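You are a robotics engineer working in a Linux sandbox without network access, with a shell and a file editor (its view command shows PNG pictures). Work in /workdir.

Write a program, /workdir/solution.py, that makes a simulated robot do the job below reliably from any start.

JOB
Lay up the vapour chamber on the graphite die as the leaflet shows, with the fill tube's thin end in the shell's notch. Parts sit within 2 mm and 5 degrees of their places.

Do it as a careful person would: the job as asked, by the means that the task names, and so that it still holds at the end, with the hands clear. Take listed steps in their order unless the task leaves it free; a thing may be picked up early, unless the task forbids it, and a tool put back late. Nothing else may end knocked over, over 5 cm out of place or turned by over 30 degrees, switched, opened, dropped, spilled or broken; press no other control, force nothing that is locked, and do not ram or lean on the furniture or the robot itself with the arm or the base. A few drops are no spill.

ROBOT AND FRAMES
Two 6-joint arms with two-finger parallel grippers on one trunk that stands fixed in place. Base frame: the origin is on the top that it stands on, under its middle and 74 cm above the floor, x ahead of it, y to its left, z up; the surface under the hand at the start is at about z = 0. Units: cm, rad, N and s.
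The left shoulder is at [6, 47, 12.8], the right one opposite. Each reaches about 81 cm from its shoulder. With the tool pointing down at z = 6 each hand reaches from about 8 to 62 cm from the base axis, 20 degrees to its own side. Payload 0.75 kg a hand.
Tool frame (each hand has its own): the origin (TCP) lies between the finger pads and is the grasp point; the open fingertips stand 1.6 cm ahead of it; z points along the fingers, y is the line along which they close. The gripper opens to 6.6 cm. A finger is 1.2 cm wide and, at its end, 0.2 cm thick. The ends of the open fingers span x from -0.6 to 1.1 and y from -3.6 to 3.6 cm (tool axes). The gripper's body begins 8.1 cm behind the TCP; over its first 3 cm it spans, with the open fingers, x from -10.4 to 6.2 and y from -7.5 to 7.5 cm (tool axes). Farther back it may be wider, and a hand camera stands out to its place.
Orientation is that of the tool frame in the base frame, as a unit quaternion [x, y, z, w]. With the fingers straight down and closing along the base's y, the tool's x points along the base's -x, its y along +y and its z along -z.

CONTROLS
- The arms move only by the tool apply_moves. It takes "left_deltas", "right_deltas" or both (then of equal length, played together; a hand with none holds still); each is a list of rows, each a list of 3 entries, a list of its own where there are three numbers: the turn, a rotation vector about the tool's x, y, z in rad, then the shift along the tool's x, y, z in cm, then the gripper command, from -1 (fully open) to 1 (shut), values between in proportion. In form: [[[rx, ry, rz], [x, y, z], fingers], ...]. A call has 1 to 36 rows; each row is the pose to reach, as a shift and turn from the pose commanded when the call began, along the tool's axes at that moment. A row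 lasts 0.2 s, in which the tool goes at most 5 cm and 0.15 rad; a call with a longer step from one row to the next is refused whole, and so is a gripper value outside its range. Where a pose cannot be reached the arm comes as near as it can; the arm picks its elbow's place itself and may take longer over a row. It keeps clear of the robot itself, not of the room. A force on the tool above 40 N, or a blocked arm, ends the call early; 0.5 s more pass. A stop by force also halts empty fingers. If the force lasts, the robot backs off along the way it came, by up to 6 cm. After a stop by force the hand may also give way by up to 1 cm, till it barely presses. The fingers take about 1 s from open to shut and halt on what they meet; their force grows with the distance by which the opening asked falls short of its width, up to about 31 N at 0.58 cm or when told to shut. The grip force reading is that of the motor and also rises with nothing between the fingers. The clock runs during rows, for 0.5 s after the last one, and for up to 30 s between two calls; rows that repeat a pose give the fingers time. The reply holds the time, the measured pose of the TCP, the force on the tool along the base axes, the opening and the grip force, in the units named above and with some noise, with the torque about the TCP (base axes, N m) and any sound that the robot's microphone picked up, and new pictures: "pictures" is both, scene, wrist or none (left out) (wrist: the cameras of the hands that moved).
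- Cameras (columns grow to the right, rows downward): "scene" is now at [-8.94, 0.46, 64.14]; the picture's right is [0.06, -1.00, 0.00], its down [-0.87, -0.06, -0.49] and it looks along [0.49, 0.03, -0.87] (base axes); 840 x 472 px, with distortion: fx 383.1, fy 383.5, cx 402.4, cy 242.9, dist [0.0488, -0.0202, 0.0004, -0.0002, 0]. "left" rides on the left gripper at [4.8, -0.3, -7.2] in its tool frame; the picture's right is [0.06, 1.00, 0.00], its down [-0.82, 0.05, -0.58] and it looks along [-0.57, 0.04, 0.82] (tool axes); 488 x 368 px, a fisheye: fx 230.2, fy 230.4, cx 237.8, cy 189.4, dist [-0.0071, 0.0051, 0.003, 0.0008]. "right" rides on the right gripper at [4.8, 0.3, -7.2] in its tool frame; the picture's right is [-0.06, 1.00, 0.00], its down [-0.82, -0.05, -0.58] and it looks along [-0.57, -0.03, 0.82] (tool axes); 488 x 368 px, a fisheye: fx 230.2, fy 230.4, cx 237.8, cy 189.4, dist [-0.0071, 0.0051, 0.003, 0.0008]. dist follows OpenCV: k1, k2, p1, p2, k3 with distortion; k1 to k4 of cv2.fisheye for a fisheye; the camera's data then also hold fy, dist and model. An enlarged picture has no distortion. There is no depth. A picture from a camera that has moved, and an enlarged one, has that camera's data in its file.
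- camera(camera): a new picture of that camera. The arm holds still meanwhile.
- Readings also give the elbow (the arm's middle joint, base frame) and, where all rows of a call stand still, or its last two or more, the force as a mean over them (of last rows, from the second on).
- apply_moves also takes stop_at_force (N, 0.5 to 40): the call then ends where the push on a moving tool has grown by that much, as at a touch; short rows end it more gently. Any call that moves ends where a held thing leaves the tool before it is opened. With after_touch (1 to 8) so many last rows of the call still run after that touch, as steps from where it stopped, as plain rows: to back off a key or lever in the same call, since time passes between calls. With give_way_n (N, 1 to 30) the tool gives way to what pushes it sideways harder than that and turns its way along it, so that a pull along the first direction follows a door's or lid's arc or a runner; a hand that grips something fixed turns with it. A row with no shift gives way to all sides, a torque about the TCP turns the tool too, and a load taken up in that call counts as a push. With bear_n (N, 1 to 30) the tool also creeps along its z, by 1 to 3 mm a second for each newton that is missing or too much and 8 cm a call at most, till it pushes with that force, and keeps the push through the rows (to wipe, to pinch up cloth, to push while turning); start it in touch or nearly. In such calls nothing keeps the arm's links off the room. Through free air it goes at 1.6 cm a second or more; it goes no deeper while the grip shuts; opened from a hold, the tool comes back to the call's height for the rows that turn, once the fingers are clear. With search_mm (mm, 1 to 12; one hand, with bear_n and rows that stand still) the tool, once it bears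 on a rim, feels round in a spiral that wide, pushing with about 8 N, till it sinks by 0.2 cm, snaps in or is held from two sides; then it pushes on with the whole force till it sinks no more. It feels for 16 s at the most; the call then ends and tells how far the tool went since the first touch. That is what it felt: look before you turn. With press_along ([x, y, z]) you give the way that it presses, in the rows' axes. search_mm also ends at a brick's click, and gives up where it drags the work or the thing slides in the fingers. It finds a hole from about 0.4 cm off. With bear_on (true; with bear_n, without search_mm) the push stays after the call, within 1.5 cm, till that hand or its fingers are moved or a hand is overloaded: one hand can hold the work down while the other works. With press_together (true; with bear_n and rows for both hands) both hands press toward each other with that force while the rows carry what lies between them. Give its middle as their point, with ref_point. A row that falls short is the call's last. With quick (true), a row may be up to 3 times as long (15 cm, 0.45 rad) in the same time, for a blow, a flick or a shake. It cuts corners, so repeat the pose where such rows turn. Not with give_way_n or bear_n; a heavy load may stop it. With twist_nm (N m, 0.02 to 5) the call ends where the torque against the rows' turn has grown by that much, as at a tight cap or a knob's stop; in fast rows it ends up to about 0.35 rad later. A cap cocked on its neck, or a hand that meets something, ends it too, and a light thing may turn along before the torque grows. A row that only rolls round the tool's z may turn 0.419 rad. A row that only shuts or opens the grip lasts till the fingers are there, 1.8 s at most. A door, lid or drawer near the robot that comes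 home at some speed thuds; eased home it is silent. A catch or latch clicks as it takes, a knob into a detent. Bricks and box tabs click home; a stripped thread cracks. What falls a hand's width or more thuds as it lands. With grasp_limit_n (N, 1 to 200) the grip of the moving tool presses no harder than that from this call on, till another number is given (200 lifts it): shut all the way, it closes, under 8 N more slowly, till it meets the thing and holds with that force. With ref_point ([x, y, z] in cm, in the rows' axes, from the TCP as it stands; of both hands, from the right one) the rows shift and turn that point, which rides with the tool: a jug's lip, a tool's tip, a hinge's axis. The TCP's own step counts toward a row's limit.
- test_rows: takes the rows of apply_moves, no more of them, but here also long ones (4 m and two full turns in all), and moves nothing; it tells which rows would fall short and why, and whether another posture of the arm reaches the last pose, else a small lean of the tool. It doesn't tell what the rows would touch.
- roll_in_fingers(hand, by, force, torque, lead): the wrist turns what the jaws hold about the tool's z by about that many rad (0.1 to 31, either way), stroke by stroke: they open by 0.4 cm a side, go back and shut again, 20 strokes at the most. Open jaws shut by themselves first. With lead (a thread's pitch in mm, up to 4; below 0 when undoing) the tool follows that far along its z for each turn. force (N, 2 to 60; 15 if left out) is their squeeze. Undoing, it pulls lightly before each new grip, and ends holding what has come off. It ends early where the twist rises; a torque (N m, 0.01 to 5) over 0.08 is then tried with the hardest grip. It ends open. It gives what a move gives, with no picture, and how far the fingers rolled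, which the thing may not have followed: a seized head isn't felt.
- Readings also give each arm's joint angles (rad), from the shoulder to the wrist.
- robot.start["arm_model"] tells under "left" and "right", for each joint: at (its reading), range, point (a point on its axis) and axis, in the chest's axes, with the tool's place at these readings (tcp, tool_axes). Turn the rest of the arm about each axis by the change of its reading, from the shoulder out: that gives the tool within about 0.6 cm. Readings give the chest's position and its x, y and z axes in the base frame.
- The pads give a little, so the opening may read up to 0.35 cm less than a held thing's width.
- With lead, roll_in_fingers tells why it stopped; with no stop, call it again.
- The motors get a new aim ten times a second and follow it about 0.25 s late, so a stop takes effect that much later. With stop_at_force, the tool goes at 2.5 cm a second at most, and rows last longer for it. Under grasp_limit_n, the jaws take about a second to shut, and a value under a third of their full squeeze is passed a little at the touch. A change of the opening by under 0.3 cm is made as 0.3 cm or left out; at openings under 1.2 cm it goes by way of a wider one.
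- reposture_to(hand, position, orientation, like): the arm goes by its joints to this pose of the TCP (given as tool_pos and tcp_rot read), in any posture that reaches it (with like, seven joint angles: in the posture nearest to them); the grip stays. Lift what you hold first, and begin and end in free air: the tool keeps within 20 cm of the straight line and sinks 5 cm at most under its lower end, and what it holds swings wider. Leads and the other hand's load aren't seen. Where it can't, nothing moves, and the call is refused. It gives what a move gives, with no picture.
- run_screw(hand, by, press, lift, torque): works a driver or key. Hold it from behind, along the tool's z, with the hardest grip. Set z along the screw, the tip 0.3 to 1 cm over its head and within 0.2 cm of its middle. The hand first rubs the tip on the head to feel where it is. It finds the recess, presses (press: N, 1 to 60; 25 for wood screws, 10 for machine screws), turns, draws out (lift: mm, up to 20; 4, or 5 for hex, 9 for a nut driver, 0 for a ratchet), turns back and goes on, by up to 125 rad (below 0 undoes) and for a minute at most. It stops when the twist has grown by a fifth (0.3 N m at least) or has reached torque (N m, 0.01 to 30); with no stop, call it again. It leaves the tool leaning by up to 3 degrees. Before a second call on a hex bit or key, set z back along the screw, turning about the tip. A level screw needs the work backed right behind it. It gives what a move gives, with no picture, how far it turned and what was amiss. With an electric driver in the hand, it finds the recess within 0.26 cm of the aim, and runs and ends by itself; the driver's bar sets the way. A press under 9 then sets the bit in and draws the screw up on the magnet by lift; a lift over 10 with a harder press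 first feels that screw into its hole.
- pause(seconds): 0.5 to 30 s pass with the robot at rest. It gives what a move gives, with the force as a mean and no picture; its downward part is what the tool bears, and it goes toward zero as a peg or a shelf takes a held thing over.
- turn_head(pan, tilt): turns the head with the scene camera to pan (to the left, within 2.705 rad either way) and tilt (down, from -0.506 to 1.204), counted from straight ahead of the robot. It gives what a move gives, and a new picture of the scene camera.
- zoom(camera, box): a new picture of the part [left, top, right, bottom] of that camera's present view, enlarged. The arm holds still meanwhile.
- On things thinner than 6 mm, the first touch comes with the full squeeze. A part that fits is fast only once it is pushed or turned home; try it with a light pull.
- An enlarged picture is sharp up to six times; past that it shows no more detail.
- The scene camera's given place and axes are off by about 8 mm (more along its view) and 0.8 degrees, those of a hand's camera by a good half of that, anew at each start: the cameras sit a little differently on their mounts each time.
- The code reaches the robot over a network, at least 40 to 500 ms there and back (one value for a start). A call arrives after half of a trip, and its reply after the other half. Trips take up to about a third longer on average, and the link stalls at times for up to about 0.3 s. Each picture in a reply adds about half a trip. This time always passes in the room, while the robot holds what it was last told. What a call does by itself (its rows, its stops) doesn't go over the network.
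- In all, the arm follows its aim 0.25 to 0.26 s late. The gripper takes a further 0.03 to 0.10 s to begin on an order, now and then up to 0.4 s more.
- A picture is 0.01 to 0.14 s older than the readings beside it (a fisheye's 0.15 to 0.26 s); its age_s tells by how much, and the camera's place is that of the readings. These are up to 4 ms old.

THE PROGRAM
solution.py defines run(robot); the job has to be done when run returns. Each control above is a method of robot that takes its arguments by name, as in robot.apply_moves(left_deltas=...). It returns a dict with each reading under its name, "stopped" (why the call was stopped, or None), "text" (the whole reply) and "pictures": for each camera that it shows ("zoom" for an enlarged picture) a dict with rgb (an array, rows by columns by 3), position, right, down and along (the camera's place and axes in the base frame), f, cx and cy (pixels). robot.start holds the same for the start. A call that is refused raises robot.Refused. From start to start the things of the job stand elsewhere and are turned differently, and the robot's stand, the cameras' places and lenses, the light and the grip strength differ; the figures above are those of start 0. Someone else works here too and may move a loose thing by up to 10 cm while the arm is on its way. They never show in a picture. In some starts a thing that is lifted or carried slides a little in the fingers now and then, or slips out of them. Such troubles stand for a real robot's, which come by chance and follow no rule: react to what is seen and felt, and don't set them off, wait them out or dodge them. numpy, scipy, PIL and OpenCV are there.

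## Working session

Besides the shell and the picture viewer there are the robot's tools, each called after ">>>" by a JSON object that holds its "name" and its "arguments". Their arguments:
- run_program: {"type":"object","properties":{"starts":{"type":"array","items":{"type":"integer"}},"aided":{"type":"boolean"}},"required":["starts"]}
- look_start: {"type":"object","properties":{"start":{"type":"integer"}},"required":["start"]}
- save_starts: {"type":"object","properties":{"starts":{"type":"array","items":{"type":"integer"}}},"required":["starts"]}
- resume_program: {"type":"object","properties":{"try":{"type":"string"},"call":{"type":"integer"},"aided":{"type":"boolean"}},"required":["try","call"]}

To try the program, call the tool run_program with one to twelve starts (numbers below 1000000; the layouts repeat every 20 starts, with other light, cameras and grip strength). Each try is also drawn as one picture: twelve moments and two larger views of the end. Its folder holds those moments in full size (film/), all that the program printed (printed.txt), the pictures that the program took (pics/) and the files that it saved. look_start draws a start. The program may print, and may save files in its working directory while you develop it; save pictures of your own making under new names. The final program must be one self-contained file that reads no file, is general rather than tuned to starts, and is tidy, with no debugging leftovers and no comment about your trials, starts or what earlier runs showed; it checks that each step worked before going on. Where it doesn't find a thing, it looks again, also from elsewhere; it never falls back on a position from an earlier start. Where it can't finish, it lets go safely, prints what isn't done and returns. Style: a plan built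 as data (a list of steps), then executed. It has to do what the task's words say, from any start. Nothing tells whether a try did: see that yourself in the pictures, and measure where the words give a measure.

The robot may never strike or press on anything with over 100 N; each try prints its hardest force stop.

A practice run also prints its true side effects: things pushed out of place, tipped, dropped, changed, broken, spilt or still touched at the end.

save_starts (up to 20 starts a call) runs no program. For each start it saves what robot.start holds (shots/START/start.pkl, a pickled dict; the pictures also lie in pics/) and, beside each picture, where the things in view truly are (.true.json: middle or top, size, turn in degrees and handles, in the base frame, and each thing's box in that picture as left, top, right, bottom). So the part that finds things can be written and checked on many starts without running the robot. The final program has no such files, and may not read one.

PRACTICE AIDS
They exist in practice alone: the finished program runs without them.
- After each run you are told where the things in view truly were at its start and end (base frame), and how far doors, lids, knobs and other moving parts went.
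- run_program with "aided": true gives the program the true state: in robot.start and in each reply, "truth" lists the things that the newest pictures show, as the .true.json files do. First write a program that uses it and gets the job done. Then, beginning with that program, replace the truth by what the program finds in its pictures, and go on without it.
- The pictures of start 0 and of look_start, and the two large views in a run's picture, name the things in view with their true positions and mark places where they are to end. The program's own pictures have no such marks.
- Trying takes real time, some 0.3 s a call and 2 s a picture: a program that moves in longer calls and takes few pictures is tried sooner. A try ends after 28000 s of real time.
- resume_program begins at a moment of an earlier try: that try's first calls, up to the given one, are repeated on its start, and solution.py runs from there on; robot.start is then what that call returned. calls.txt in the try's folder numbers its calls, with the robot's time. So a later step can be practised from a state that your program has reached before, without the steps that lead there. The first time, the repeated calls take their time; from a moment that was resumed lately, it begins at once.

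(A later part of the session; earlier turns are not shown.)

```bash
cd /workdir/dev; cat p3_vision.py p4_detect.py
```

```text
# ---------------------------------------------------------------- edge fitting

SEEN = 0.3      # the share of a thing's edges that a picture has to bear out


class Body:
    """Something with a pose in the world: a part, a fixture, a finger or a camera."""

    def __init__(self, name, shape=None, frame=None):
        self.name, self.shape, self.frame = name, shape, frame

    @property
    def position(self):
        return self.frame[:3, 3]


class View:
    """One picture, with the lens that took it and the body of its camera."""

    WAYS = 8

    def __init__(self, picture, camera):
        self.camera, self.rgb = camera, picture["rgb"]
        self.height, self.width = self.rgb.shape[:2]
        self.focal = np.array([picture["f"], picture.get("fy", picture["f"])])
        self.centre = np.array([picture["cx"], picture["cy"]])
        self.fisheye = picture.get("model") == "fisheye"
        self.dist = picture.get("dist")
        self.tone = cv2.GaussianBlur(np.sqrt(self.rgb.astype(np.float32) + 8), (0, 0), 0.7)
        self.levels = {}

    @staticmethod
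    def stated_frame(picture):
        axes = np.array([picture["right"], picture["down"], picture["along"]]).T
        return pose(picture["position"], Rotation.from_matrix(axes).as_matrix())

    def lens(self, local):
        """Pixels of points given in the camera's axes."""
        side, depth = local[..., :2], local[..., 2:]
        if self.fisheye:
            radius = norm(side, -1)[..., None] + 1e-9
            angle = np.arctan2(radius, depth)
            plane = side * angle * np.polyval([*self.dist[::-1], 1], angle ** 2) / radius
        else:
            plane = side / np.maximum(depth, 1e-3)
            if self.dist is not None:
                k1, k2, p1, p2, k3 = self.dist
                square = (plane ** 2).sum(axis=-1, keepdims=True).clip(0, 3)
                skew = 2 * (plane @ [p2, p1])[..., None] * plane + square * [p2, p1]
                plane = plane * np.polyval([k3, k2, k1, 1], square) + skew
        return plane * self.focal + self.centre

    def pixels(self, points):
        return self.lens(apply(inverse(self.camera.frame), points))

    def inside(self, pixels, border=4):
        within = ((pixels > border) & (pixels < (self.width - border, self.height - border)))
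        lit = norm((pixels - self.centre) / self.focal, -1) < (1.05 if self.fisheye else 9)
        return within.all(axis=-1) & lit

    def sample(self, pixels, image=None):
        pixels = pixels.astype(np.float32)
        return cv2.remap(self.tone if image is None else image, pixels[..., 0], pixels[..., 1],
                         cv2.INTER_LINEAR, borderMode=cv2.BORDER_REPLICATE)

    def edge_maps(self, blur):
        """For each direction of an edge's normal, how near an edge of that direction is."""
        if 0 not in self.levels:
            self.levels[0] = directed_edges(self.tone, self.WAYS)
        if blur not in self.levels:
            brush = cv2.getStructuringElement(cv2.MORPH_ELLIPSE, (int(blur) | 1,) * 2)
            self.levels[blur] = np.array([cv2.GaussianBlur(cv2.dilate(m, brush), (0, 0), blur / 2)
                                          for m in self.levels[0]])
        return self.levels[blur]


def directed_edges(tone, ways):
    gx, gy = (cv2.Sobel(tone, cv2.CV_32F, *order, scale=1 / 8) for order in ((1, 0), (0, 1)))
    xx, xy, yy = (cv2.blur(p.mean(axis=2), (3, 3)) for p in (gx * gx, gx * gy, gy * gy))
    power = np.hypot(xx - yy, 2 * xy)
    strength = np.sqrt(power)
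    strength = (strength / (strength + 0.25)) ** 2
    doubled = np.arctan2(2 * xy, xx - yy)
    return np.array([strength * np.cos(doubled - 2 * np.pi * k / ways).clip(0) ** 2
                     for k in range(ways)], np.float32)


class Trace:
    """The edges of one body that one view should show."""

    SPACING = 3.0

    def __init__(self, view, body, others):
        self.view, self.body = view, body
        eye = view.camera.position
        points, tangents = body.shape.edges(apply(inverse(body.frame), eye))
        self.points, self.tangents = points, tangents
        pixels, normals, stretch = self.project()
        count = np.floor(np.cumsum(stretch * Shape.PITCH / self.SPACING))
        keep = np.flatnonzero((np.diff(count, prepend=-1) > 0) & view.inside(pixels))
        for other in [body] + [o for o in others if o is not body]:
            back = inverse(other.frame)
            seen = ~other.shape.hides(apply(back @ body.frame, points[keep]), apply(back, eye),
                                      -0.012 if other is body else other.shape.halo)
            keep = keep[seen]
        self.points, self.tangents = points[keep], tangents[keep]
        self.targets = self.weights = self.misses = None

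    def project(self):
        """Pixels, their edge normals, and the pixels per centimetre along the edge."""
        frame = inverse(self.view.camera.frame) @ self.body.frame
        pixels = self.view.lens(apply(frame, self.points))
        ahead = (self.view.lens(apply(frame, self.points + 1e-3 * self.tangents)) - pixels) / 1e-3
        return pixels, unit(ahead)[:, ::-1] * [1, -1], norm(ahead, 1)

    def slopes(self, normals):
        """How each point moves along its normal with a step of the body or of the camera."""
        points = apply(self.body.frame, self.points)
        pixels = self.view.pixels(points)
        shift = np.stack([((self.view.pixels(points + 1e-4 * e) - pixels) * normals).sum(axis=1)
                          for e in np.eye(3)], axis=1) / 1e-4
        camera = self.view.camera
        return {self.body: np.c_[shift, np.cross(points - self.body.position, shift)],
                camera: -np.c_[shift, np.cross(points - camera.position, shift)]}

    def match(self, reach):
        """Finds the picture's edge nearest to each point, within reach pixels."""
        pixels, normals, _ = self.project()
        offsets = np.arange(-np.ceil(reach) - 2, np.ceil(reach) + 2.1, 0.5)
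        lines = pixels[:, None] + offsets[:, None] * normals[:, None]
        sideways = normals[:, None, ::-1] * [1, -1]
        strips = [self.view.sample(lines + k * sideways) for k in (-1.2, 0, 1.2)]
        strip = sum(strips) / 3
        across = np.sqrt(((strip[:, 3:] - strip[:, :-3]) ** 2).mean(axis=2)) / 1.5
        askew = np.sqrt(((strips[2] - strips[0]) ** 2).mean(axis=2))[:, 2:-2] / 2.4
        before, peak, after = across[:, :-2], across[:, 1:-1], across[:, 2:]
        where = (offsets[2:-3] + 0.25
                 + 0.25 * (before - after) / np.minimum(before - 2 * peak + after, -1e-6))
        clear = (peak >= before) & (peak > after) & (askew[:, :-1] < 0.8 * peak)
        trust = np.where(clear, (peak / (peak + 0.12)) ** 2 * (peak > 0.06), 0)
        best = (trust * np.exp(-(where / reach) ** 2)).argmax(axis=1)
        rows = np.arange(len(best))
        self.misses = np.where(trust[rows, best] > 0, where[rows, best], 99).clip(-99, 99)
        self.weights = trust[rows, best] * (np.abs(self.misses) < reach + 1)
        self.targets = pixels + self.misses[:, None] * normals
        # An edge of the picture belongs to the nearest of the model's parallel edges only.
        near = KDTree(pixels).query(self.targets, k=min(5, len(pixels)))[1]
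        apart = self.targets[:, None] - pixels[near]
        rival = np.abs((apart * normals[near]).sum(axis=2))
        abreast = norm(apart, 2) ** 2 - rival ** 2 < self.SPACING ** 2 / 2
        parallel = np.abs((normals[:, None] * normals[near]).sum(axis=2)) > 0.9
        self.weights[(abreast & parallel & (rival < np.abs(self.misses)[:, None] - 0.4)).any(1)] = 0

    def support(self, within=1.2):
        """For each point, how surely it lies on an edge of the picture."""
        return self.weights * np.exp(-(self.misses / within) ** 2 / 2)


def traces_of(views, bodies, others):
    traces = [Trace(view, body, others) for view in views for body in bodies]
    return [trace for trace in traces if len(trace.points) > 2]


def refine(traces, priors, reaches=(3, 2, 1.5, 1.5)):
    """Moves the bodies in priors, {body: (frame, covariance)}, until the traces lie on edges.

    Returns the covariance of their steps, in the order of priors.
    """
    slots = {body: slice(6 * i, 6 * i + 6) for i, body in enumerate(priors)}
    stiffness = block_diag(*[np.linalg.inv(doubt) for _, doubt in priors.values()])
    for reach in reaches:
        for trace in traces:
            trace.match(reach)
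        for _ in range(3):
            matrix = stiffness.copy()
            pull = stiffness @ np.concatenate([gap(frame, body.frame)
                                               for body, (frame, _) in priors.items()])
            for trace in traces:
                pixels, normals, _ = trace.project()
                trace.misses = ((trace.targets - pixels) * normals).sum(axis=1)
                weights = trace.weights / (1 + (trace.misses / (0.35 * reach)) ** 2) ** 2
                slopes = np.zeros((len(pixels), len(pull)))
                for body, block in trace.slopes(normals).items():
                    if body in slots:
                        slopes[:, slots[body]] = block
                matrix += (slopes.T * weights) @ slopes
                pull += slopes.T @ (weights * trace.misses)
            step = np.linalg.solve(matrix, pull)
            for body, slot in slots.items():
                body.frame = nudge(body.frame, step[slot])
    return np.linalg.inv(matrix)


def search(traces, body, doubt, count=500):
    """Moves body (a thing or a camera) to the best edge match that its covariance allows."""
    if not traces:
        return
    firmness = np.linalg.inv(doubt)
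    random = np.random.default_rng(0)
    total = sum(len(trace.points) for trace in traces)
    stride = max(1, total // 250)
    stiffness, jobs = np.zeros((6, 6)), []
    for trace in traces:
        _, normals, _ = trace.project()
        slopes = trace.slopes(normals)[body]
        stiffness += slopes.T @ slopes / total
        ways = np.round(np.arctan2(normals[:, 1], normals[:, 0]) / np.pi * View.WAYS)
        jobs.append((trace.view, apply(trace.body.frame, trace.points[::stride]),
                     ways[::stride].astype(int) % View.WAYS))

    def scores(steps, blur):
        turns, result = turn(steps[:, 3:]), 0
        for view, points, ways in jobs:
            if view.camera is body:
                moved = (points - body.position - steps[:, None, :3]) @ turns
            else:
                moved = (points - body.position) @ turns.transpose(0, 2, 1) + steps[:, None, :3]
            u, v = view.pixels(moved + body.position).round().astype(int).transpose(2, 0, 1)
            maps = view.edge_maps(blur)
            result += maps[ways, v.clip(0, view.height - 1), u.clip(0, view.width - 1)].sum(axis=1)
        return result * stride / total - 0.003 * ((steps @ firmness) * steps).sum(axis=1)

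    scatter = np.sqrt(np.trace(stiffness @ doubt))
    steps = random.normal(size=(3 * count, 6)) @ np.linalg.cholesky(doubt).T
    steps[0] = 0
    for blur in [b for b in (24, 12, 6) if b < scatter] + [3, 1.5]:
        jitter = np.linalg.cholesky(np.linalg.inv(stiffness * (2 / blur) ** 2 + 6 * firmness))
        for _ in range(3):
            best = steps[np.argsort(-scores(steps, blur))[:count // 20]]
            offspring = np.repeat(best, 19, axis=0)
            steps = np.vstack([best, offspring + random.normal(size=offspring.shape) @ jitter.T])
    body.frame = nudge(body.frame, steps[scores(steps, 1.5).argmax()])


def agreement(traces):
    """The share of the traced edges that the pictures bear out."""
    count = sum(len(trace.points) for trace in traces)
    return sum(trace.support().sum() for trace in traces) / count if count else 0.0


def matched(view, bodies, others):
    traces = traces_of([view], bodies, others)
    for trace in traces:
        trace.match(2)
    return traces


def evidence(view, body, others):
    """How much better the picture is explained with the body than without; below zero if worse.

    Edges of the picture that other things explain do not count for the body.
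    """
    others = [other for other in others if other is not body]
    own, size = matched(view, [body], others), len(Trace(view, body, []).points)
    if not own or size < 20:
        return -1.0
    before, after = matched(view, others, others), matched(view, others, others + [body])
    claimed = np.vstack([(-99, -99)] + [trace.targets[trace.support() > SEEN] for trace in after])
    apart = own[0].targets - claimed[KDTree(claimed).query(own[0].targets)[1]]
    fresh = (norm(apart, 1) > 5) | (np.abs((apart * own[0].project()[1]).sum(axis=1)) > 1)
    merits = [sum((trace.support() - SEEN).sum() for trace in traces) for traces in (after, before)]
    return ((own[0].support() - SEEN)[fresh].sum() + merits[0] - merits[1]) / size


def fit(views, body, others, doubt, reaches=(3, 2, 1.5, 1.5)):
    """Fits one thing to the pictures, starting from its present pose; returns the agreement."""
    start = body.frame
    search(traces_of(views, [body], others), body, doubt)
    refine(traces_of(views, [body], others), {body: (start, doubt)}, reaches[:2])
    traces = traces_of(views, [body], others)
    refine(traces, {body: (start, doubt)}, reaches[2:])
    return agreement(traces)


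# ---------------------------------------------------------------- finding things

def colour_maps(rgb, bench):
    """How much each pixel looks like each material, given the colour of the blue bench."""
    light = np.log(rgb.astype(np.float32) + 12) - np.log(bench + 12).astype(np.float32)
    warmth, brightness = light[..., 0] - light[..., 2], light[..., 1]

    def ramp(value, low, high):
        return ((value - low) / (high - low)).clip(0, 1)

    copper, plain = ramp(warmth, 0.65, 0.95), ramp(warmth, 0.12, 0.32)
    dark = ramp(brightness, -0.25, -0.55) * plain * (1 - copper)
    return {"copper": copper, "plain": plain, "dark": dark, "metal": plain * (1 - copper)}


def bench_colour(view):
    """The median colour of the bench in front of the robot."""
    grid = np.stack(np.meshgrid(np.arange(0, 45.0), np.arange(-35, 35.0), [0.0]), -1)[:, :, 0]
    colours = view.sample(view.pixels(grid), view.rgb).reshape(-1, 3).astype(float)
    blueness = (colours[:, 2] + 12) / (colours[:, 0] + 12)
    return np.median(colours[blueness >= np.median(blueness)], axis=0)


def outline(kind, count=40):
    """Points round a thing's footprint, their outward normals, and the side each lies on."""
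    half, rows = np.array(kind.size) / 2, []
    if not kind.period:
        normals = Shape.spokes(UP, count)[:, :2]
        return half * normals, normals, np.arange(count) * 4 // count
    for axis in (0, 1):
        number = max(2, round(count / 2 * half[1 - axis] / half.sum()))
        for side in SIDES:
            for share in np.linspace(-1, 1, number) * (1 - 1 / number):
                rows.append((np.roll([side * half[axis], share * half[1 - axis]], axis),
                             np.roll([side, 0], axis), 2 * axis + (side > 0)))
    return [np.array(column) for column in zip(*rows)]


def candidates(view, kind, height, bench, area, cell, most=5):
    """Likely level poses of a thing at this height, best first, from a top view of the area."""
    xs, ys = (np.arange(low, high, cell) for low, high in area)
    pixels = view.pixels(np.stack(np.meshgrid(xs, ys, [height + kind.top]), -1)[:, :, 0])
    seen = view.inside(pixels, 1).astype(np.float32)
    colour = colour_maps(view.sample(pixels, view.rgb), bench)[kind.colour] * seen
    slack = np.ones((1 + 2 * round(0.015 * max(kind.size) / cell),) * 2)
    edges = [cv2.blur(cv2.dilate(m * seen, slack), (3, 3))
             for m in directed_edges(view.sample(pixels), View.WAYS)]
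    rim = int((norm(kind.size) / 2 + 1) / cell) + 2
    colour, *edges = (np.pad(m, rim) for m in [cv2.blur(colour, (3, 3)), *edges])
    points, normals, sides = outline(kind)
    depth = min(0.6, kind.width / 4)

    def shifted(image, offset):
        u, v = np.round(offset / cell).astype(int) + rim
        return image[v:v + len(ys), u:u + len(xs)]

    best, best_yaw = np.zeros(seen.shape, np.float32), np.zeros(seen.shape)
    turns = int(np.clip(6 * max(kind.size), 45, 90)) if kind.period else 1
    for yaw in np.arange(turns) * np.pi / turns:
        spin = turn(UP * yaw)[:2, :2].T
        sums = np.zeros((4, *seen.shape), np.float32)
        for point, normal, side in zip(points @ spin, normals @ spin, sides):
            way = round(np.arctan2(normal[1], normal[0]) / np.pi * View.WAYS) % View.WAYS
            contrast = shifted(colour, point - depth * normal) - shifted(colour, point + normal / 2)
            sums[side] += shifted(edges[way], point) + 0.5 * contrast
        means = sums / np.bincount(sides).astype(np.float32)[:, None, None]
        score = means.clip(0.1).prod(axis=0) ** 0.25
        best_yaw[score > best] = yaw
        best = np.maximum(best, score)
    found = []
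    for _ in range(most):
        v, u = np.unravel_index(best.argmax(), best.shape)
        found.append((float(best[v, u]), flat(xs[u], ys[v], height, best_yaw[v, u])))
        cv2.circle(best, (int(u), int(v)), int(max(1.5, kind.width / 2) / cell), 0, -1)
    return found
```

```bash
cd /workdir/dev; cat p5_arm.py p6_hand.py
```

```text
# ---------------------------------------------------------------- the arms

JOINTS = [0, 1, 3, 4, 5, 6]
FULL_OPENING = 6.6
TRAVEL_HEIGHT = 12.0


def tool_down(yaw):
    """The tool's axes with the fingers straight down and its x, the camera's side, toward yaw."""
    return turn(UP * yaw) @ np.diag([1.0, -1.0, -1.0])


class Arm:
    """An arm's kinematics, and a Kalman filter for where its camera truly is.

    The filter's state holds six numbers each for the errors of the base, the joints' zeros, their
    sag, their sag under a load, the camera's mount, and a local rest that fades with travel.
    """

    REST = np.array([0.15, 0.15, 0.15, 0.008, 0.008, 0.008])
    PLAY = np.array([0.03, 0.03, 0.03, 0.002, 0.002, 0.002])
    UNTRIED = np.diag(np.r_[1.2, 1.2, 0.3, 0.004, 0.004, 0.015, [0.025] * 6, [0.02] * 6,
                            [0.03] * 6, [0.3] * 3, [0.008] * 3, REST] ** 2)

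    def __init__(self, start, side):
        model = start["arm_model"][side]
        chest = pose(start["chest position"], np.array(start["chest axes"]).T)
        self.zero, self.limits = np.array(model["at"])[JOINTS], np.array(model["range"])[JOINTS]
        self.pivots = apply(chest, np.array(model["point"])[JOINTS])
        self.axes = unit(np.array(model["axis"])[JOINTS]) @ chest[:3, :3].T
        axes = Rotation.from_matrix(np.array(model["tool_axes"]).T).as_matrix()
        self.tool_at_zero = chest @ pose(model["tcp"], axes)
        self.mount = inverse(self.tool_at_zero) @ View.stated_frame(start["pictures"][side])
        self.errors, self.doubt = np.zeros(36), self.UNTRIED
        self.seen_at, self.load = self.zero, 0.0

    def chain(self, joints):
        """The tool's pose as the motors read it, and its Jacobian."""
        frame, axes, pivots = np.eye(4), [], []
        for axis, pivot, spin in zip(self.axes, self.pivots,
                                     turn(self.axes * (joints - self.zero)[:, None])):
            axes.append(frame[:3, :3] @ axis)
            pivots.append(apply(frame, pivot))
            frame = frame @ pose(pivot - spin @ pivot, spin)
        frame = frame @ self.tool_at_zero
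        return frame, np.vstack([np.cross(axes, frame[:3, 3] - pivots).T, np.transpose(axes)])

    def tool(self, joints):
        return self.chain(joints)[0]

    def camera(self, joints, errors=None):
        """The camera's true pose at these joint readings."""
        base, zeros, sag, loaded, mount, rest = (self.errors if errors is None
                                                 else errors).reshape(6, 6)
        levers = self.chain(joints)[1][2] / 40
        tool = self.tool(joints + zeros + levers * (sag + loaded * self.load))
        return nudge(nudge(np.eye(4), base) @ tool @ nudge(self.mount, mount), rest)

    def solve(self, frame, joints, forward=None):
        """The joints near these that bring forward (default: the tool) to frame, or None."""
        for _ in range(40):
            tool, jacobian = self.chain(joints)
            now = forward(joints) if forward else tool
            jacobian[:3] += np.cross(jacobian[3:].T, now[:3, 3] - tool[:3, 3]).T
            miss = gap(frame, now)
            if norm(miss * [1, 1, 1, 20, 20, 20]) < 0.002:
                return joints
            step = np.linalg.lstsq(jacobian, miss, rcond=None)[0]
            joints = joints + step / max(1, np.abs(step).max() / 0.4)
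        return None

    def posture(self, frame):
        """Rough joint angles, elbow up, for a tool that points downward at frame."""
        offset = frame[:3, 3] - self.pivots[0]
        joints = np.array([np.arctan2(offset[1], offset[0]) * self.axes[0, 2], 0, 1.4, 0, 1.7, 0])
        tool, jacobian = self.chain(joints)
        joints[5] = wrap(yaw_of(frame) - yaw_of(tool)) * np.sign(jacobian[5, 5])
        return joints

    def allows(self, joints, margin=0.05):
        return joints is not None and bool(
            ((joints > self.limits[:, 0] + margin) & (joints < self.limits[:, 1] - margin)).all())

    def sensitivity(self, joints):
        now = self.camera(joints)
        return np.array([gap(self.camera(joints, self.errors + 1e-5 * e), now)
                         for e in np.eye(36)]).T / 1e-5

    def expect(self, joints):
        """The camera's expected pose and its covariance, after the travel since the last look."""
        kept = np.r_[np.ones(30), [np.exp(-norm(joints - self.seen_at) / 0.5)] * 6]
        self.errors, self.doubt = self.errors * kept, self.doubt * np.outer(kept, kept)
        self.doubt[30:, 30:] += np.diag(self.REST ** 2 * (1 - kept[30:] ** 2) + self.PLAY ** 2)
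        self.seen_at = joints
        slopes = self.sensitivity(joints)
        return self.camera(joints), slopes @ self.doubt @ slopes.T

    def learn(self, joints, frame, doubt):
        """Takes in the camera's pose and covariance, as fitted with the expectation as prior."""
        for _ in range(3):
            slopes = self.sensitivity(joints)
            expected = slopes @ self.doubt @ slopes.T
            gain = self.doubt @ slopes.T @ np.linalg.inv(expected)
            self.errors = self.errors + gain @ gap(frame, self.camera(joints))
        self.doubt = self.doubt - gain @ (expected - doubt) @ gain.T



class Interrupted(Exception):
    """A move ended early, or a check failed; the step has to be begun anew."""


class Hand:
    """Moves one arm. Poses are those of the middle between the fingertips, in the world."""

    FRICTION = np.array([0.006, 0.010, 0.010, 0.004, 0.004, 0.007])
    LIFTING = np.array([0, 1, 1, 0, 0, 0])
    # A stroke turns every joint, and always this way, so that friction holds each back alike.
    WAY = np.array([-1, 1, 1, 1, -1, -1])
    SWAY = np.array([0.010, 0, 0, -0.019, 0, 0.022])

    def __init__(self, robot, side):
        self.robot, self.side, self.arm = robot, side, Arm(robot.start, side)
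        self.lens = View(robot.start["pictures"][side], Body(side))
        self.camera, self.jaws = self.lens.camera, Body("jaws")
        self.to_tips = inverse(self.arm.mount) @ pose((0.3, 0, 1.6))
        self.held = self.hold = None
        self.fingers, self.parked, self.calibrated = -1.0, False, False
        self.droop = np.zeros(6)
        self.read(robot.start)
        self.command, self.aim = self.arm.tool(self.joints), self.joints

    def read(self, reply):
        """Takes in a reply; the tool's pose sharpens the coarsely rounded joint readings."""
        side = self.side
        joints = np.array(reply[side + "_joint angles"])[JOINTS]
        tool, jacobian = self.arm.chain(joints)
        stated = pose(reply[side + "_tool_pos"],
                      Rotation.from_quat(reply[side + "_tcp_rot"]).as_matrix())
        weights = np.array([0.06, 0.06, 0.06, 1, 1, 1])
        self.joints = joints + np.linalg.lstsq(
            np.vstack([jacobian * weights[:, None], np.eye(6)]),
            np.r_[gap(stated, tool) * weights, np.zeros(6)], rcond=None)[0]
        self.opening = reply[side + "_gripper_width"]
        self.jaws.shape = jaws_shape(self.opening)
        self.put_camera(self.arm.camera(self.joints))

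    def put_camera(self, frame):
        self.camera.frame, self.jaws.frame = frame, frame @ self.to_tips
        if self.held:
            self.held.frame = self.jaws.frame @ self.hold

    def tips(self, joints):
        return self.arm.camera(joints) @ self.to_tips

    def solve(self, frame, joints=None):
        """The joint angles that bring the fingertips to frame, or None if there are none."""
        joints = self.arm.solve(frame, self.arm.posture(frame) if joints is None else joints,
                                self.tips)
        return joints if self.arm.allows(joints) else None

    def reach(self, frame, joints=None):
        joints = self.solve(frame, joints)
        if joints is None:
            raise Interrupted(f"the {self.side} arm cannot reach there")
        return joints

    def rows(self, frames):
        steps = [inverse(self.command) @ frame for frame in frames]
        return {self.side + "_deltas": [[turn_of(step[:3, :3]).round(7).tolist(),
                                         step[:3, 3].round(6).tolist(), self.fingers]
                                        for step in steps]}

    def play(self, path, **options):
        """Commands these joint angles, one row each."""
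        self.parked = False
        for first in range(0, len(path), 36):
            part = path[first:first + 36]
            frames = [self.arm.tool(joints) for joints in part]
            reply = self.robot.apply_moves(**self.rows(frames), **options)
            self.read(reply)
            self.aim = self.joints if reply["stopped"] else part[-1]
            self.command = self.arm.tool(self.aim)
            if reply["stopped"]:
                raise Interrupted(reply["stopped"])

    def line(self, start, end, pace=3.0):
        """Joint angles along a straight line of the tool, at most pace cm apart."""
        a, b = self.arm.tool(start)[:3, 3], self.arm.tool(end)[:3, 3]
        spin = sum(norm(gap(self.arm.tool(start + (end - start) * (k + 1) / 4),
                            self.arm.tool(start + (end - start) * k / 4))[3:]) for k in range(4))
        count = int(max(norm(b - a) / pace, spin / 0.11)) + 1
        path = []
        for share in np.arange(1, count + 1) / count:
            joints = start + (end - start) * share
            frame = pose(a + (b - a) * share, self.arm.tool(joints)[:3, :3])
            solved = self.arm.solve(frame, joints)
            path.append(joints if solved is None else solved)
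        return path

    def order(self, joints, way):
        """The aim that brings the soft joints to these angles, when they turn this way."""
        sag = np.array([0, 0.0004, 0.0003, 0, 0, 0]) * -self.arm.chain(joints)[1][2]
        return joints - sag - self.droop * self.LIFTING + self.FRICTION * way

    def go(self, *stops, pace=3.0):
        """Moves along straight lines through these joint angles."""
        path = [self.joints]
        for joints in stops:
            path += self.line(path[-1], joints, pace)
        ways = (np.diff(path, axis=0) / 0.004).clip(-1, 1)
        self.play([self.order(joints, way) for joints, way in zip(path[1:], ways)])

    def shift(self, height, pace=0.75):
        self.go(self.reach(lifted(self.jaws.frame, height), self.joints), pace=pace)

    def rise(self, height):
        """Lifts the fingertips straight up to this height, or as far as the arm reaches."""
        for _ in range(2):
            missing = height - self.jaws.position[2]
            while missing > 0.5 and self.solve(lifted(self.jaws.frame, missing + 1),
                                               self.joints) is None:
                missing -= 1
            if missing > 0.5:
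                self.shift(missing, pace=1.2)

    def stroke(self, frame, gain):
        """Arrives at frame from above, briskly and always alike, and learns how the joints droop."""
        joints = self.reach(frame, self.joints)
        start = self.order(self.reach(lifted(frame, 1.0), joints) + self.SWAY, -self.WAY)
        end = self.order(joints, self.WAY) - self.droop * (1 - self.LIFTING)
        self.play(self.line(self.aim, start, 2.0)
                  + [end + (start - end) * share for share in (1, 0.6, 0.25, 0)])
        self.droop = self.droop + gain * (self.joints - joints).clip(-0.015, 0.015)

    def grip(self, opening, **options):
        """Opens or shuts the fingers, with the arm's aim eased first so that it does not creep."""
        self.play([self.order(self.joints, 0)])
        self.fingers = float(np.clip(1 - 2 * opening / FULL_OPENING, -1, 1))
        self.play([self.aim] * 2, **options)

    def has(self, kind):
        """Whether the fingers stand as far apart as such a part is wide."""
        return kind.width - 0.45 < self.opening < kind.width + 0.15

    def repose(self, joints):
        """Goes to these joint angles by an absolute order, so that the aim is known exactly."""
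        tool = self.arm.tool(joints)
        self.read(self.robot.reposture_to(
            hand=self.side, position=tool[:3, 3].tolist(), like=np.insert(joints, 2, 0).tolist(),
            orientation=Rotation.from_matrix(tool[:3, :3]).as_quat().tolist()))
        self.command, self.aim = tool, joints

    def park(self):
        """Takes the hand aside, in front of its shoulder and out of the scene camera's view."""
        if not self.parked:
            frame = pose(self.arm.pivots[1] + (20, 0, 14), tool_down(np.pi))
            joints = self.arm.solve(frame, self.arm.posture(frame))
            self.rise(TRAVEL_HEIGHT)
            self.go(joints)
            self.repose(joints)
            self.parked = True
```

```bash
cd /workdir/dev; cat p7_bench.py p8_grasp.py
```

```text
# ---------------------------------------------------------------- the bench

BOARDS = ["ribbed board", "pegged board"]
PARTS = ["shell", "sheet", "wick", "block", "weight", "ring", "ring", "ring", "tube"]
INVENTORY = ["die"] + BOARDS + PARTS
BENCH_AREA = ((-12, 68), (-58, 58))
SCENE_DOUBT = spread(0.8, 1.2, 0.015, 0.01)
TILTS = np.vstack([np.zeros(3), 0.2 * Shape.spokes(UP, 4), 0.4 * Shape.spokes(UP, 8)])
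PLAIN_TO_SEE = 0.25     # the evidence at which the search for a thing ends


class Thing(Body):
    """A thing on the bench. A fixed one has its final place; a stray one may lie anyhow."""

    def __init__(self, name, frame, stray=False):
        super().__init__(name, KINDS[name].shape, frame)
        self.kind, self.fixed, self.stray = KINDS[name], name == "die", stray

    @property
    def doubt(self):
        return spread(0.2, 0.2, 0.03, 0.02) if self.stray else spread(0.15, 0.01, 0.001, 0.015)

    def underside(self):
        rim = outline(self.kind)[0]
        points = np.vstack([rim * share for share in (1, 0.6, 0.3)])
        return apply(self.frame, np.c_[points, [self.shape.corners()[:, 2].min()] * len(points)])

    def extent(self):
        return apply(self.frame, self.shape.corners())

    def area(self, margin=0.0):
        corners = self.extent()[:, :2]
        return np.c_[corners.min(axis=0) - margin, corners.max(axis=0) + margin]


class Bench:
    """What is known of the things on the bench, and the cameras' ways of finding it out."""

    def __init__(self, robot):
        self.robot = robot
        self.hands = [Hand(robot, side) for side in ("left", "right")]
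        self.things, self.close_ups, self.touched = [], [], False
        picture = robot.start["pictures"]["scene"]
        self.stated = View.stated_frame(picture)
        self.eye = Body("scene", frame=self.stated)
        self.overview = View(picture, self.eye)
        self.colour = bench_colour(self.overview)

    def named(self, name):
        return [thing for thing in self.things if thing.name == name]

    def missing(self, name):
        return len(self.named(name)) < INVENTORY.count(name)

    def solids(self):
        return self.things + [hand.jaws for hand in self.hands]

    def picture(self, camera):
        self.close_ups = []
        return View(self.robot.camera(camera=camera.name)["pictures"][camera.name], camera)

    def close_up(self, whole, points, margin=6):
        """An enlarged part of a whole picture that holds these points."""
        size = np.array([whole.width, whole.height])
        pixels = whole.pixels(points).clip(0, size)
        middle = (pixels.min(axis=0) + pixels.max(axis=0)) / 2
        half = np.maximum(middle - pixels.min(axis=0) + margin, size / 14)
        for view in self.close_ups:
            if (view.focal[0] > 0.3 * whole.focal[0] * (size / half).min()
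                    and view.inside(view.pixels(points), 15).all()):
                return view
        middle = middle.clip(size / 14, size * 13 / 14)
        box = np.r_[(middle - half).clip(0), np.minimum(middle + half, size)]
        reply = self.robot.zoom(camera=whole.camera.name, box=box.round(1).tolist())
        self.close_ups.append(View(reply["pictures"]["zoom"], whole.camera))
        return self.close_ups[-1]

    def guesses(self, view, name, height, area=BENCH_AREA, cell=0.2):
        """For each of the likeliest free places in this view, the ways the thing may lie there."""
        kind, stray = KINDS[name], self.touched and name in PARTS
        taken = [thing for thing in self.things if name in PARTS and thing.name in PARTS
                 and (thing.name == name or not thing.fixed)]
        found = [(score, frame) for score, frame in candidates(view, kind, height, self.colour,
                                                               area, cell, 8)
                 if all(norm(thing.position[:2] - frame[:2, 3]) > thing.kind.width / 2
                        for thing in taken)]
        yaws = (0, np.pi) if kind.period > np.pi else (0,)
        return [[Thing(name, frame @ flat(0, 0, 0, yaw) @ inverse(pose(kind.middle)), stray)
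                 for yaw in yaws] for score, frame in found[:3] if score > 0.7 * found[0][0]]

    def clearance(self, points, but):
        """How near the points come to the bench and the things on it; below zero if they enter."""
        return min([points[:, 2].min()]
                   + [thing.shape.distance(apply(inverse(thing.frame), points))
                      for thing in self.things if thing is not but])

    def surface(self, thing, ray, depth):
        """Moves a thing back along the line of sight till it lies no deeper than this in others."""
        while self.clearance(thing.underside(), thing) < -depth:
            thing.frame = pose(-0.15 * ray) @ thing.frame

    def settle(self, view, thing):
        """Fits a guess to a picture and returns the evidence for it. A stray one may lie aslant."""
        if not thing.stray:
            fit([view], thing, self.solids(), spread(0.3, 0.01, 0.001, 0.03))
            return evidence(view, thing, self.solids())
        ray = unit(thing.position - view.camera.position)
        lowest = flat(*(thing.position - ray * thing.position[2] / ray[2]), yaw_of(thing.frame))
        doubt = spread(0.3, 0.1, 0.09, 0.07) + np.pad(0.7 * np.outer(ray, ray), (0, 3))
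        fits = []
        for seed in [thing.frame] + [lowest @ pose(rotation=turn(tilt)) for tilt in TILTS]:
            thing.frame = seed
            self.surface(thing, ray, 0.1)
            fit([view], thing, [hand.jaws for hand in self.hands], doubt)
            self.surface(thing, ray, 0.3)
            fits.append((evidence(view, thing, self.solids()) - 0.05 * tilt_of(thing.frame),
                         thing.frame))
        score, thing.frame = max(fits, key=BY_SCORE)
        return score

    def find(self, name, whole, areas, heights):
        """Looks for one more thing of this name within these areas; tells whether it is there."""
        fits = []
        for area, height in product(areas, heights):
            view, cell = whole, np.clip(np.ptp(area, axis=1).max() / 250, 0.06, 0.2)
            if area is not BENCH_AREA:
                view = self.close_up(whole, [(x, y, height) for x, y in product(*area)])
            fits += [(self.settle(self.close_up(whole, things[0].extent()), thing), thing)
                     for things in self.guesses(view, name, height, area, cell) for thing in things]
            score, thing = max(fits, key=BY_SCORE, default=(0, None))
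            if score > PLAIN_TO_SEE:
                break
        if score > 0.05:
            self.things.append(thing)
        return score > 0.05

    def level_scene(self, views, reaches):
        """Fits the scene camera's height and tilt together with all things' places."""
        priors = {thing: (thing.frame, spread(2, 0.005, 0.0005, 0.05)) for thing in self.things}
        priors[self.eye] = (self.stated, SCENE_DOUBT)
        refine(traces_of(views, self.things, self.things), priors, reaches)

    def survey(self):
        """With the scene camera: checks the known places, and looks for whatever is missing."""
        whole = self.overview = self.picture(self.eye)
        afresh = not self.things
        for name in ["die"] + BOARDS if afresh else []:
            self.things.append(max(self.guesses(whole, name, 0)[0],
                                   key=partial(self.settle, whole)))
        if afresh:
            self.level_scene([whole], (4, 3, 3, 2, 2))
        self.things = [thing for thing in self.things if (thing.fixed and not afresh) or SEEN
                       < fit([self.close_up(whole, thing.extent())], thing, self.things, thing.doubt)]
        if afresh:
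            self.level_scene(self.close_ups, (4, 3, 2, 2))
        for name in INVENTORY:
            places = self.named("pegged board") + self.named("die") * self.touched
            areas = [place.area() for place in places if KINDS[name].width < 2]
            if self.missing(name):
                self.find(name, whole, areas + [BENCH_AREA], [KINDS[name].rest])

    def calibrate(self, hand):
        """Measures where the fingertips are in the hand's camera, unless that is known."""
        if not hand.calibrated:
            jaws, self.close_ups = hand.jaws, []
            tips = apply(jaws.frame, finger_points(hand.opening, [0, 1]))
            hand.calibrated = SEEN < fit([self.close_up(hand.lens, tips, 12)], jaws, [],
                                         spread(0.4, 0.4, 0.008, 0.008), (5, 3, 2, 1.5))
            if hand.calibrated:
                hand.to_tips = inverse(hand.camera.frame) @ jaws.frame
            hand.put_camera(hand.camera.frame)

    def look(self, hand, points, part=None):
        """Finds where the hand truly is, by a loose part and what lies near it, or by the die.

        Returns a close-up of the points.
        """
        camera, whole = hand.camera, self.picture(hand.camera)
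        expected, doubt = hand.arm.expect(hand.joints)
        hand.put_camera(expected)
        close = self.close_up(whole, points)
        if part:
            marks = [thing for thing in self.things
                     if thing.shape.distance(apply(inverse(thing.frame), [part.position])) < 12]
        else:
            marks = [thing for thing in self.things if thing.fixed]
        priors = {camera: (expected, doubt), **{m: (m.frame, m.doubt) for m in marks if not m.fixed}}

        def traces(*views, of=marks):
            hand.put_camera(camera.frame)
            return traces_of(views, of, self.solids())

        search(traces(whole), camera, 2 * doubt)
        refine(traces(whole), priors)
        if not part:
            search(traces(whole, close), camera, spread(0.05, 0.05, 0.003, 0.003))
        elif part.stray and norm(part.position - hand.jaws.position) > 6:
            self.settle(close, part)
            priors[part] = (part.frame, part.doubt)
        else:
            search(traces(close, of=[part]), part, part.doubt + spread(0, 0.12, 0.008, 0))
        if hand.held:
            self.check_hold(hand, [close])
        final = traces(whole, close)
        found = refine(final, priors)[:6, :6]
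        seen = (agreement([trace for trace in final if trace.body is part]) > SEEN if part
                else agreement(final) > 0.8 * SEEN)
        for mark in priors.keys() - ({camera, part} if seen else set()):
            mark.frame = priors[mark][0]
        hand.put_camera(camera.frame)
        if not seen:
            raise Interrupted(f"the {part.name if part else 'die'} is not where it was")
        hand.arm.learn(hand.joints, camera.frame, found)
        return close

    def lies_reversed(self, view, part):
        """Whether the picture shows the part's ends the other way round than supposed."""
        others, merit = [thing for thing in self.solids() if thing is not part], 0
        for sign, yaw in ((-1, 0), (1, np.pi)):
            for trace in matched(view, [Thing(part.name, part.frame @ flat(0, 0, 0, yaw))], others):
                telling = np.abs(np.abs(trace.points[:, 0]) - part.kind.mark_x) < 0.45
                merit += sign * (trace.support() - SEEN)[telling].sum()
        return merit > 3

    def check_hold(self, hand, views):
        """Measures how the part lies in the fingers."""
        part, axes = hand.held, np.kron(np.eye(2), hand.jaws.frame[:3, :3])
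        for slip in (1, 5):
            hand.put_camera(hand.camera.frame)
            doubt = np.diag(np.square([0.1 * slip, 0.05, 0.1 * slip, 0.015, 0.03 * slip, 0.01]))
            if fit(views, part, self.solids(), axes @ doubt @ axes.T) > SEEN:
                hand.hold = inverse(hand.jaws.frame) @ part.frame
                return
        raise Interrupted(f"the {part.name} does not lie in the fingers as it should")


# ---------------------------------------------------------------- choosing a grasp

LEANS = (0, 0.2, -0.2, 0.4, -0.4, 0.55, -0.55)
GRIPPER_BODY = np.array([(x, y, -10) for x in np.linspace(-10.7, 6.2, 5)
                         for y in np.linspace(-7.5, 7.5, 5)])


@dataclass
class Grasp:
    """A way to move a part: the hand, its fingertips in the part's frame, and both ends' turns."""
    cost: float
    hand: Hand
    tips: np.ndarray
    at_pick: np.ndarray
    at_seat: np.ndarray


def likenesses(name):
    """The turns that leave a part looking the same."""
    if name == "tube":
        return [pose(rotation=turn([0, roll, 0])) for roll in (0, 0.25, -0.25, 0.45, -0.45)]
    return [flat(0, 0, 0, yaw) for yaw in np.arange(0, 6.2, KINDS[name].period or np.pi / 8)]


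def grips(part, lean):
    """Fingertip poses in a part's frame: closing across it, leaning about the closing line."""
    kind = part.kind
    across = np.pi / 2 if kind.size[1] > kind.size[0] else 0
    slides = (0, -0.12, 0.12) if part.stray and kind.period else (0,)
    return [flat(*(kind.grip + UP * 0.25 * abs(lean)), across + yaw)
            @ pose((slide * max(kind.size), 0, 0), tool_down(0) @ turn([0, lean, 0]))
            for slide in slides for yaw in ((0, np.pi) if kind.period > np.pi else (0,))]


def openings(part):
    """How wide the fingers are before they take a part, and after they let go of it."""
    return np.minimum(FULL_OPENING, part.kind.width + np.array([1.0 if part.stray else 1.5, 1.0]))


def clutter(bench, tips):
    """The share of the gripper's body that would stand over something unknown."""
    view = bench.overview
    ground = apply(tips, GRIPPER_BODY) * [1, 1, 0]
    colours = view.sample(view.pixels(ground[None]), view.rgb)
    unknown = colour_maps(colours, bench.colour)["plain"][0] > 0.5
    for thing in bench.things:
        back = inverse(thing.frame)
        unknown &= ~thing.shape.hides(apply(back, ground), apply(back, view.camera.position), 1.0)
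    return unknown.mean()


def site_cost(bench, hand, part, tips, opening):
    """How awkward it is to have the fingertips there, and to come and go from above."""
    low = hand.solve(tips)
    high = None if low is None else hand.solve(lifted(tips, TRAVEL_HEIGHT - tips[2, 3]), low)
    if high is None or not hand.arm.allows(high, 0.25) or not hand.arm.allows(low, 0.25):
        return np.inf
    points = apply(lifted(tips, 0.35), finger_points(opening, np.arange(0, 5, 0.3)))
    room = bench.clearance(points, part)
    return (3 * np.arccos(-tips[2, 2].clip(-1, 1)) + 3 * max(0, 0.7 - high[2]) + 0.05 * abs(low[5])
            + 10 * max(0, 0.3 - room) + 4 * clutter(bench, tips))


def release_height(step, kind, tips):
    """How far above its seat a part is let go, when the fingertips hold it there."""
    return max(0.0, step.floor - apply(tips, finger_points(kind.width, [0]))[:, 2].min())


def choose_grasp(bench, step, part, seat, failures):
    """The easiest grasp with which one hand can both take the part and set it on its seat.

    After failures the costs are scattered, so that another grasp gets its turn.
    """
    best, scatter = None, partial(np.random.default_rng(failures).uniform, 0, 0.3 * failures)
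    for lean, hand in product(LEANS, bench.hands):
        if best and best.cost < 6 * abs(lean):
            break
        for tips in grips(part, lean):
            sites = part.frame, lifted(seat, release_height(step, part.kind, tips))
            ends = [min(((site_cost(bench, hand, part, frame @ same @ tips, opening) + scatter(), same)
                         for same in likenesses(part.name)), key=BY_SCORE)
                    for frame, opening in zip(sites, openings(part))]
            cost = ends[0][0] + ends[1][0] + 0.6 * norm(tips[:2, 3] - part.kind.grip[:2])
            if cost < (best.cost if best else np.inf):
                best = Grasp(cost, hand, tips, ends[0][1], ends[1][1])
    if best is None:
        raise Interrupted(f"no hand reaches both the {part.name} and its place")
    return best
```

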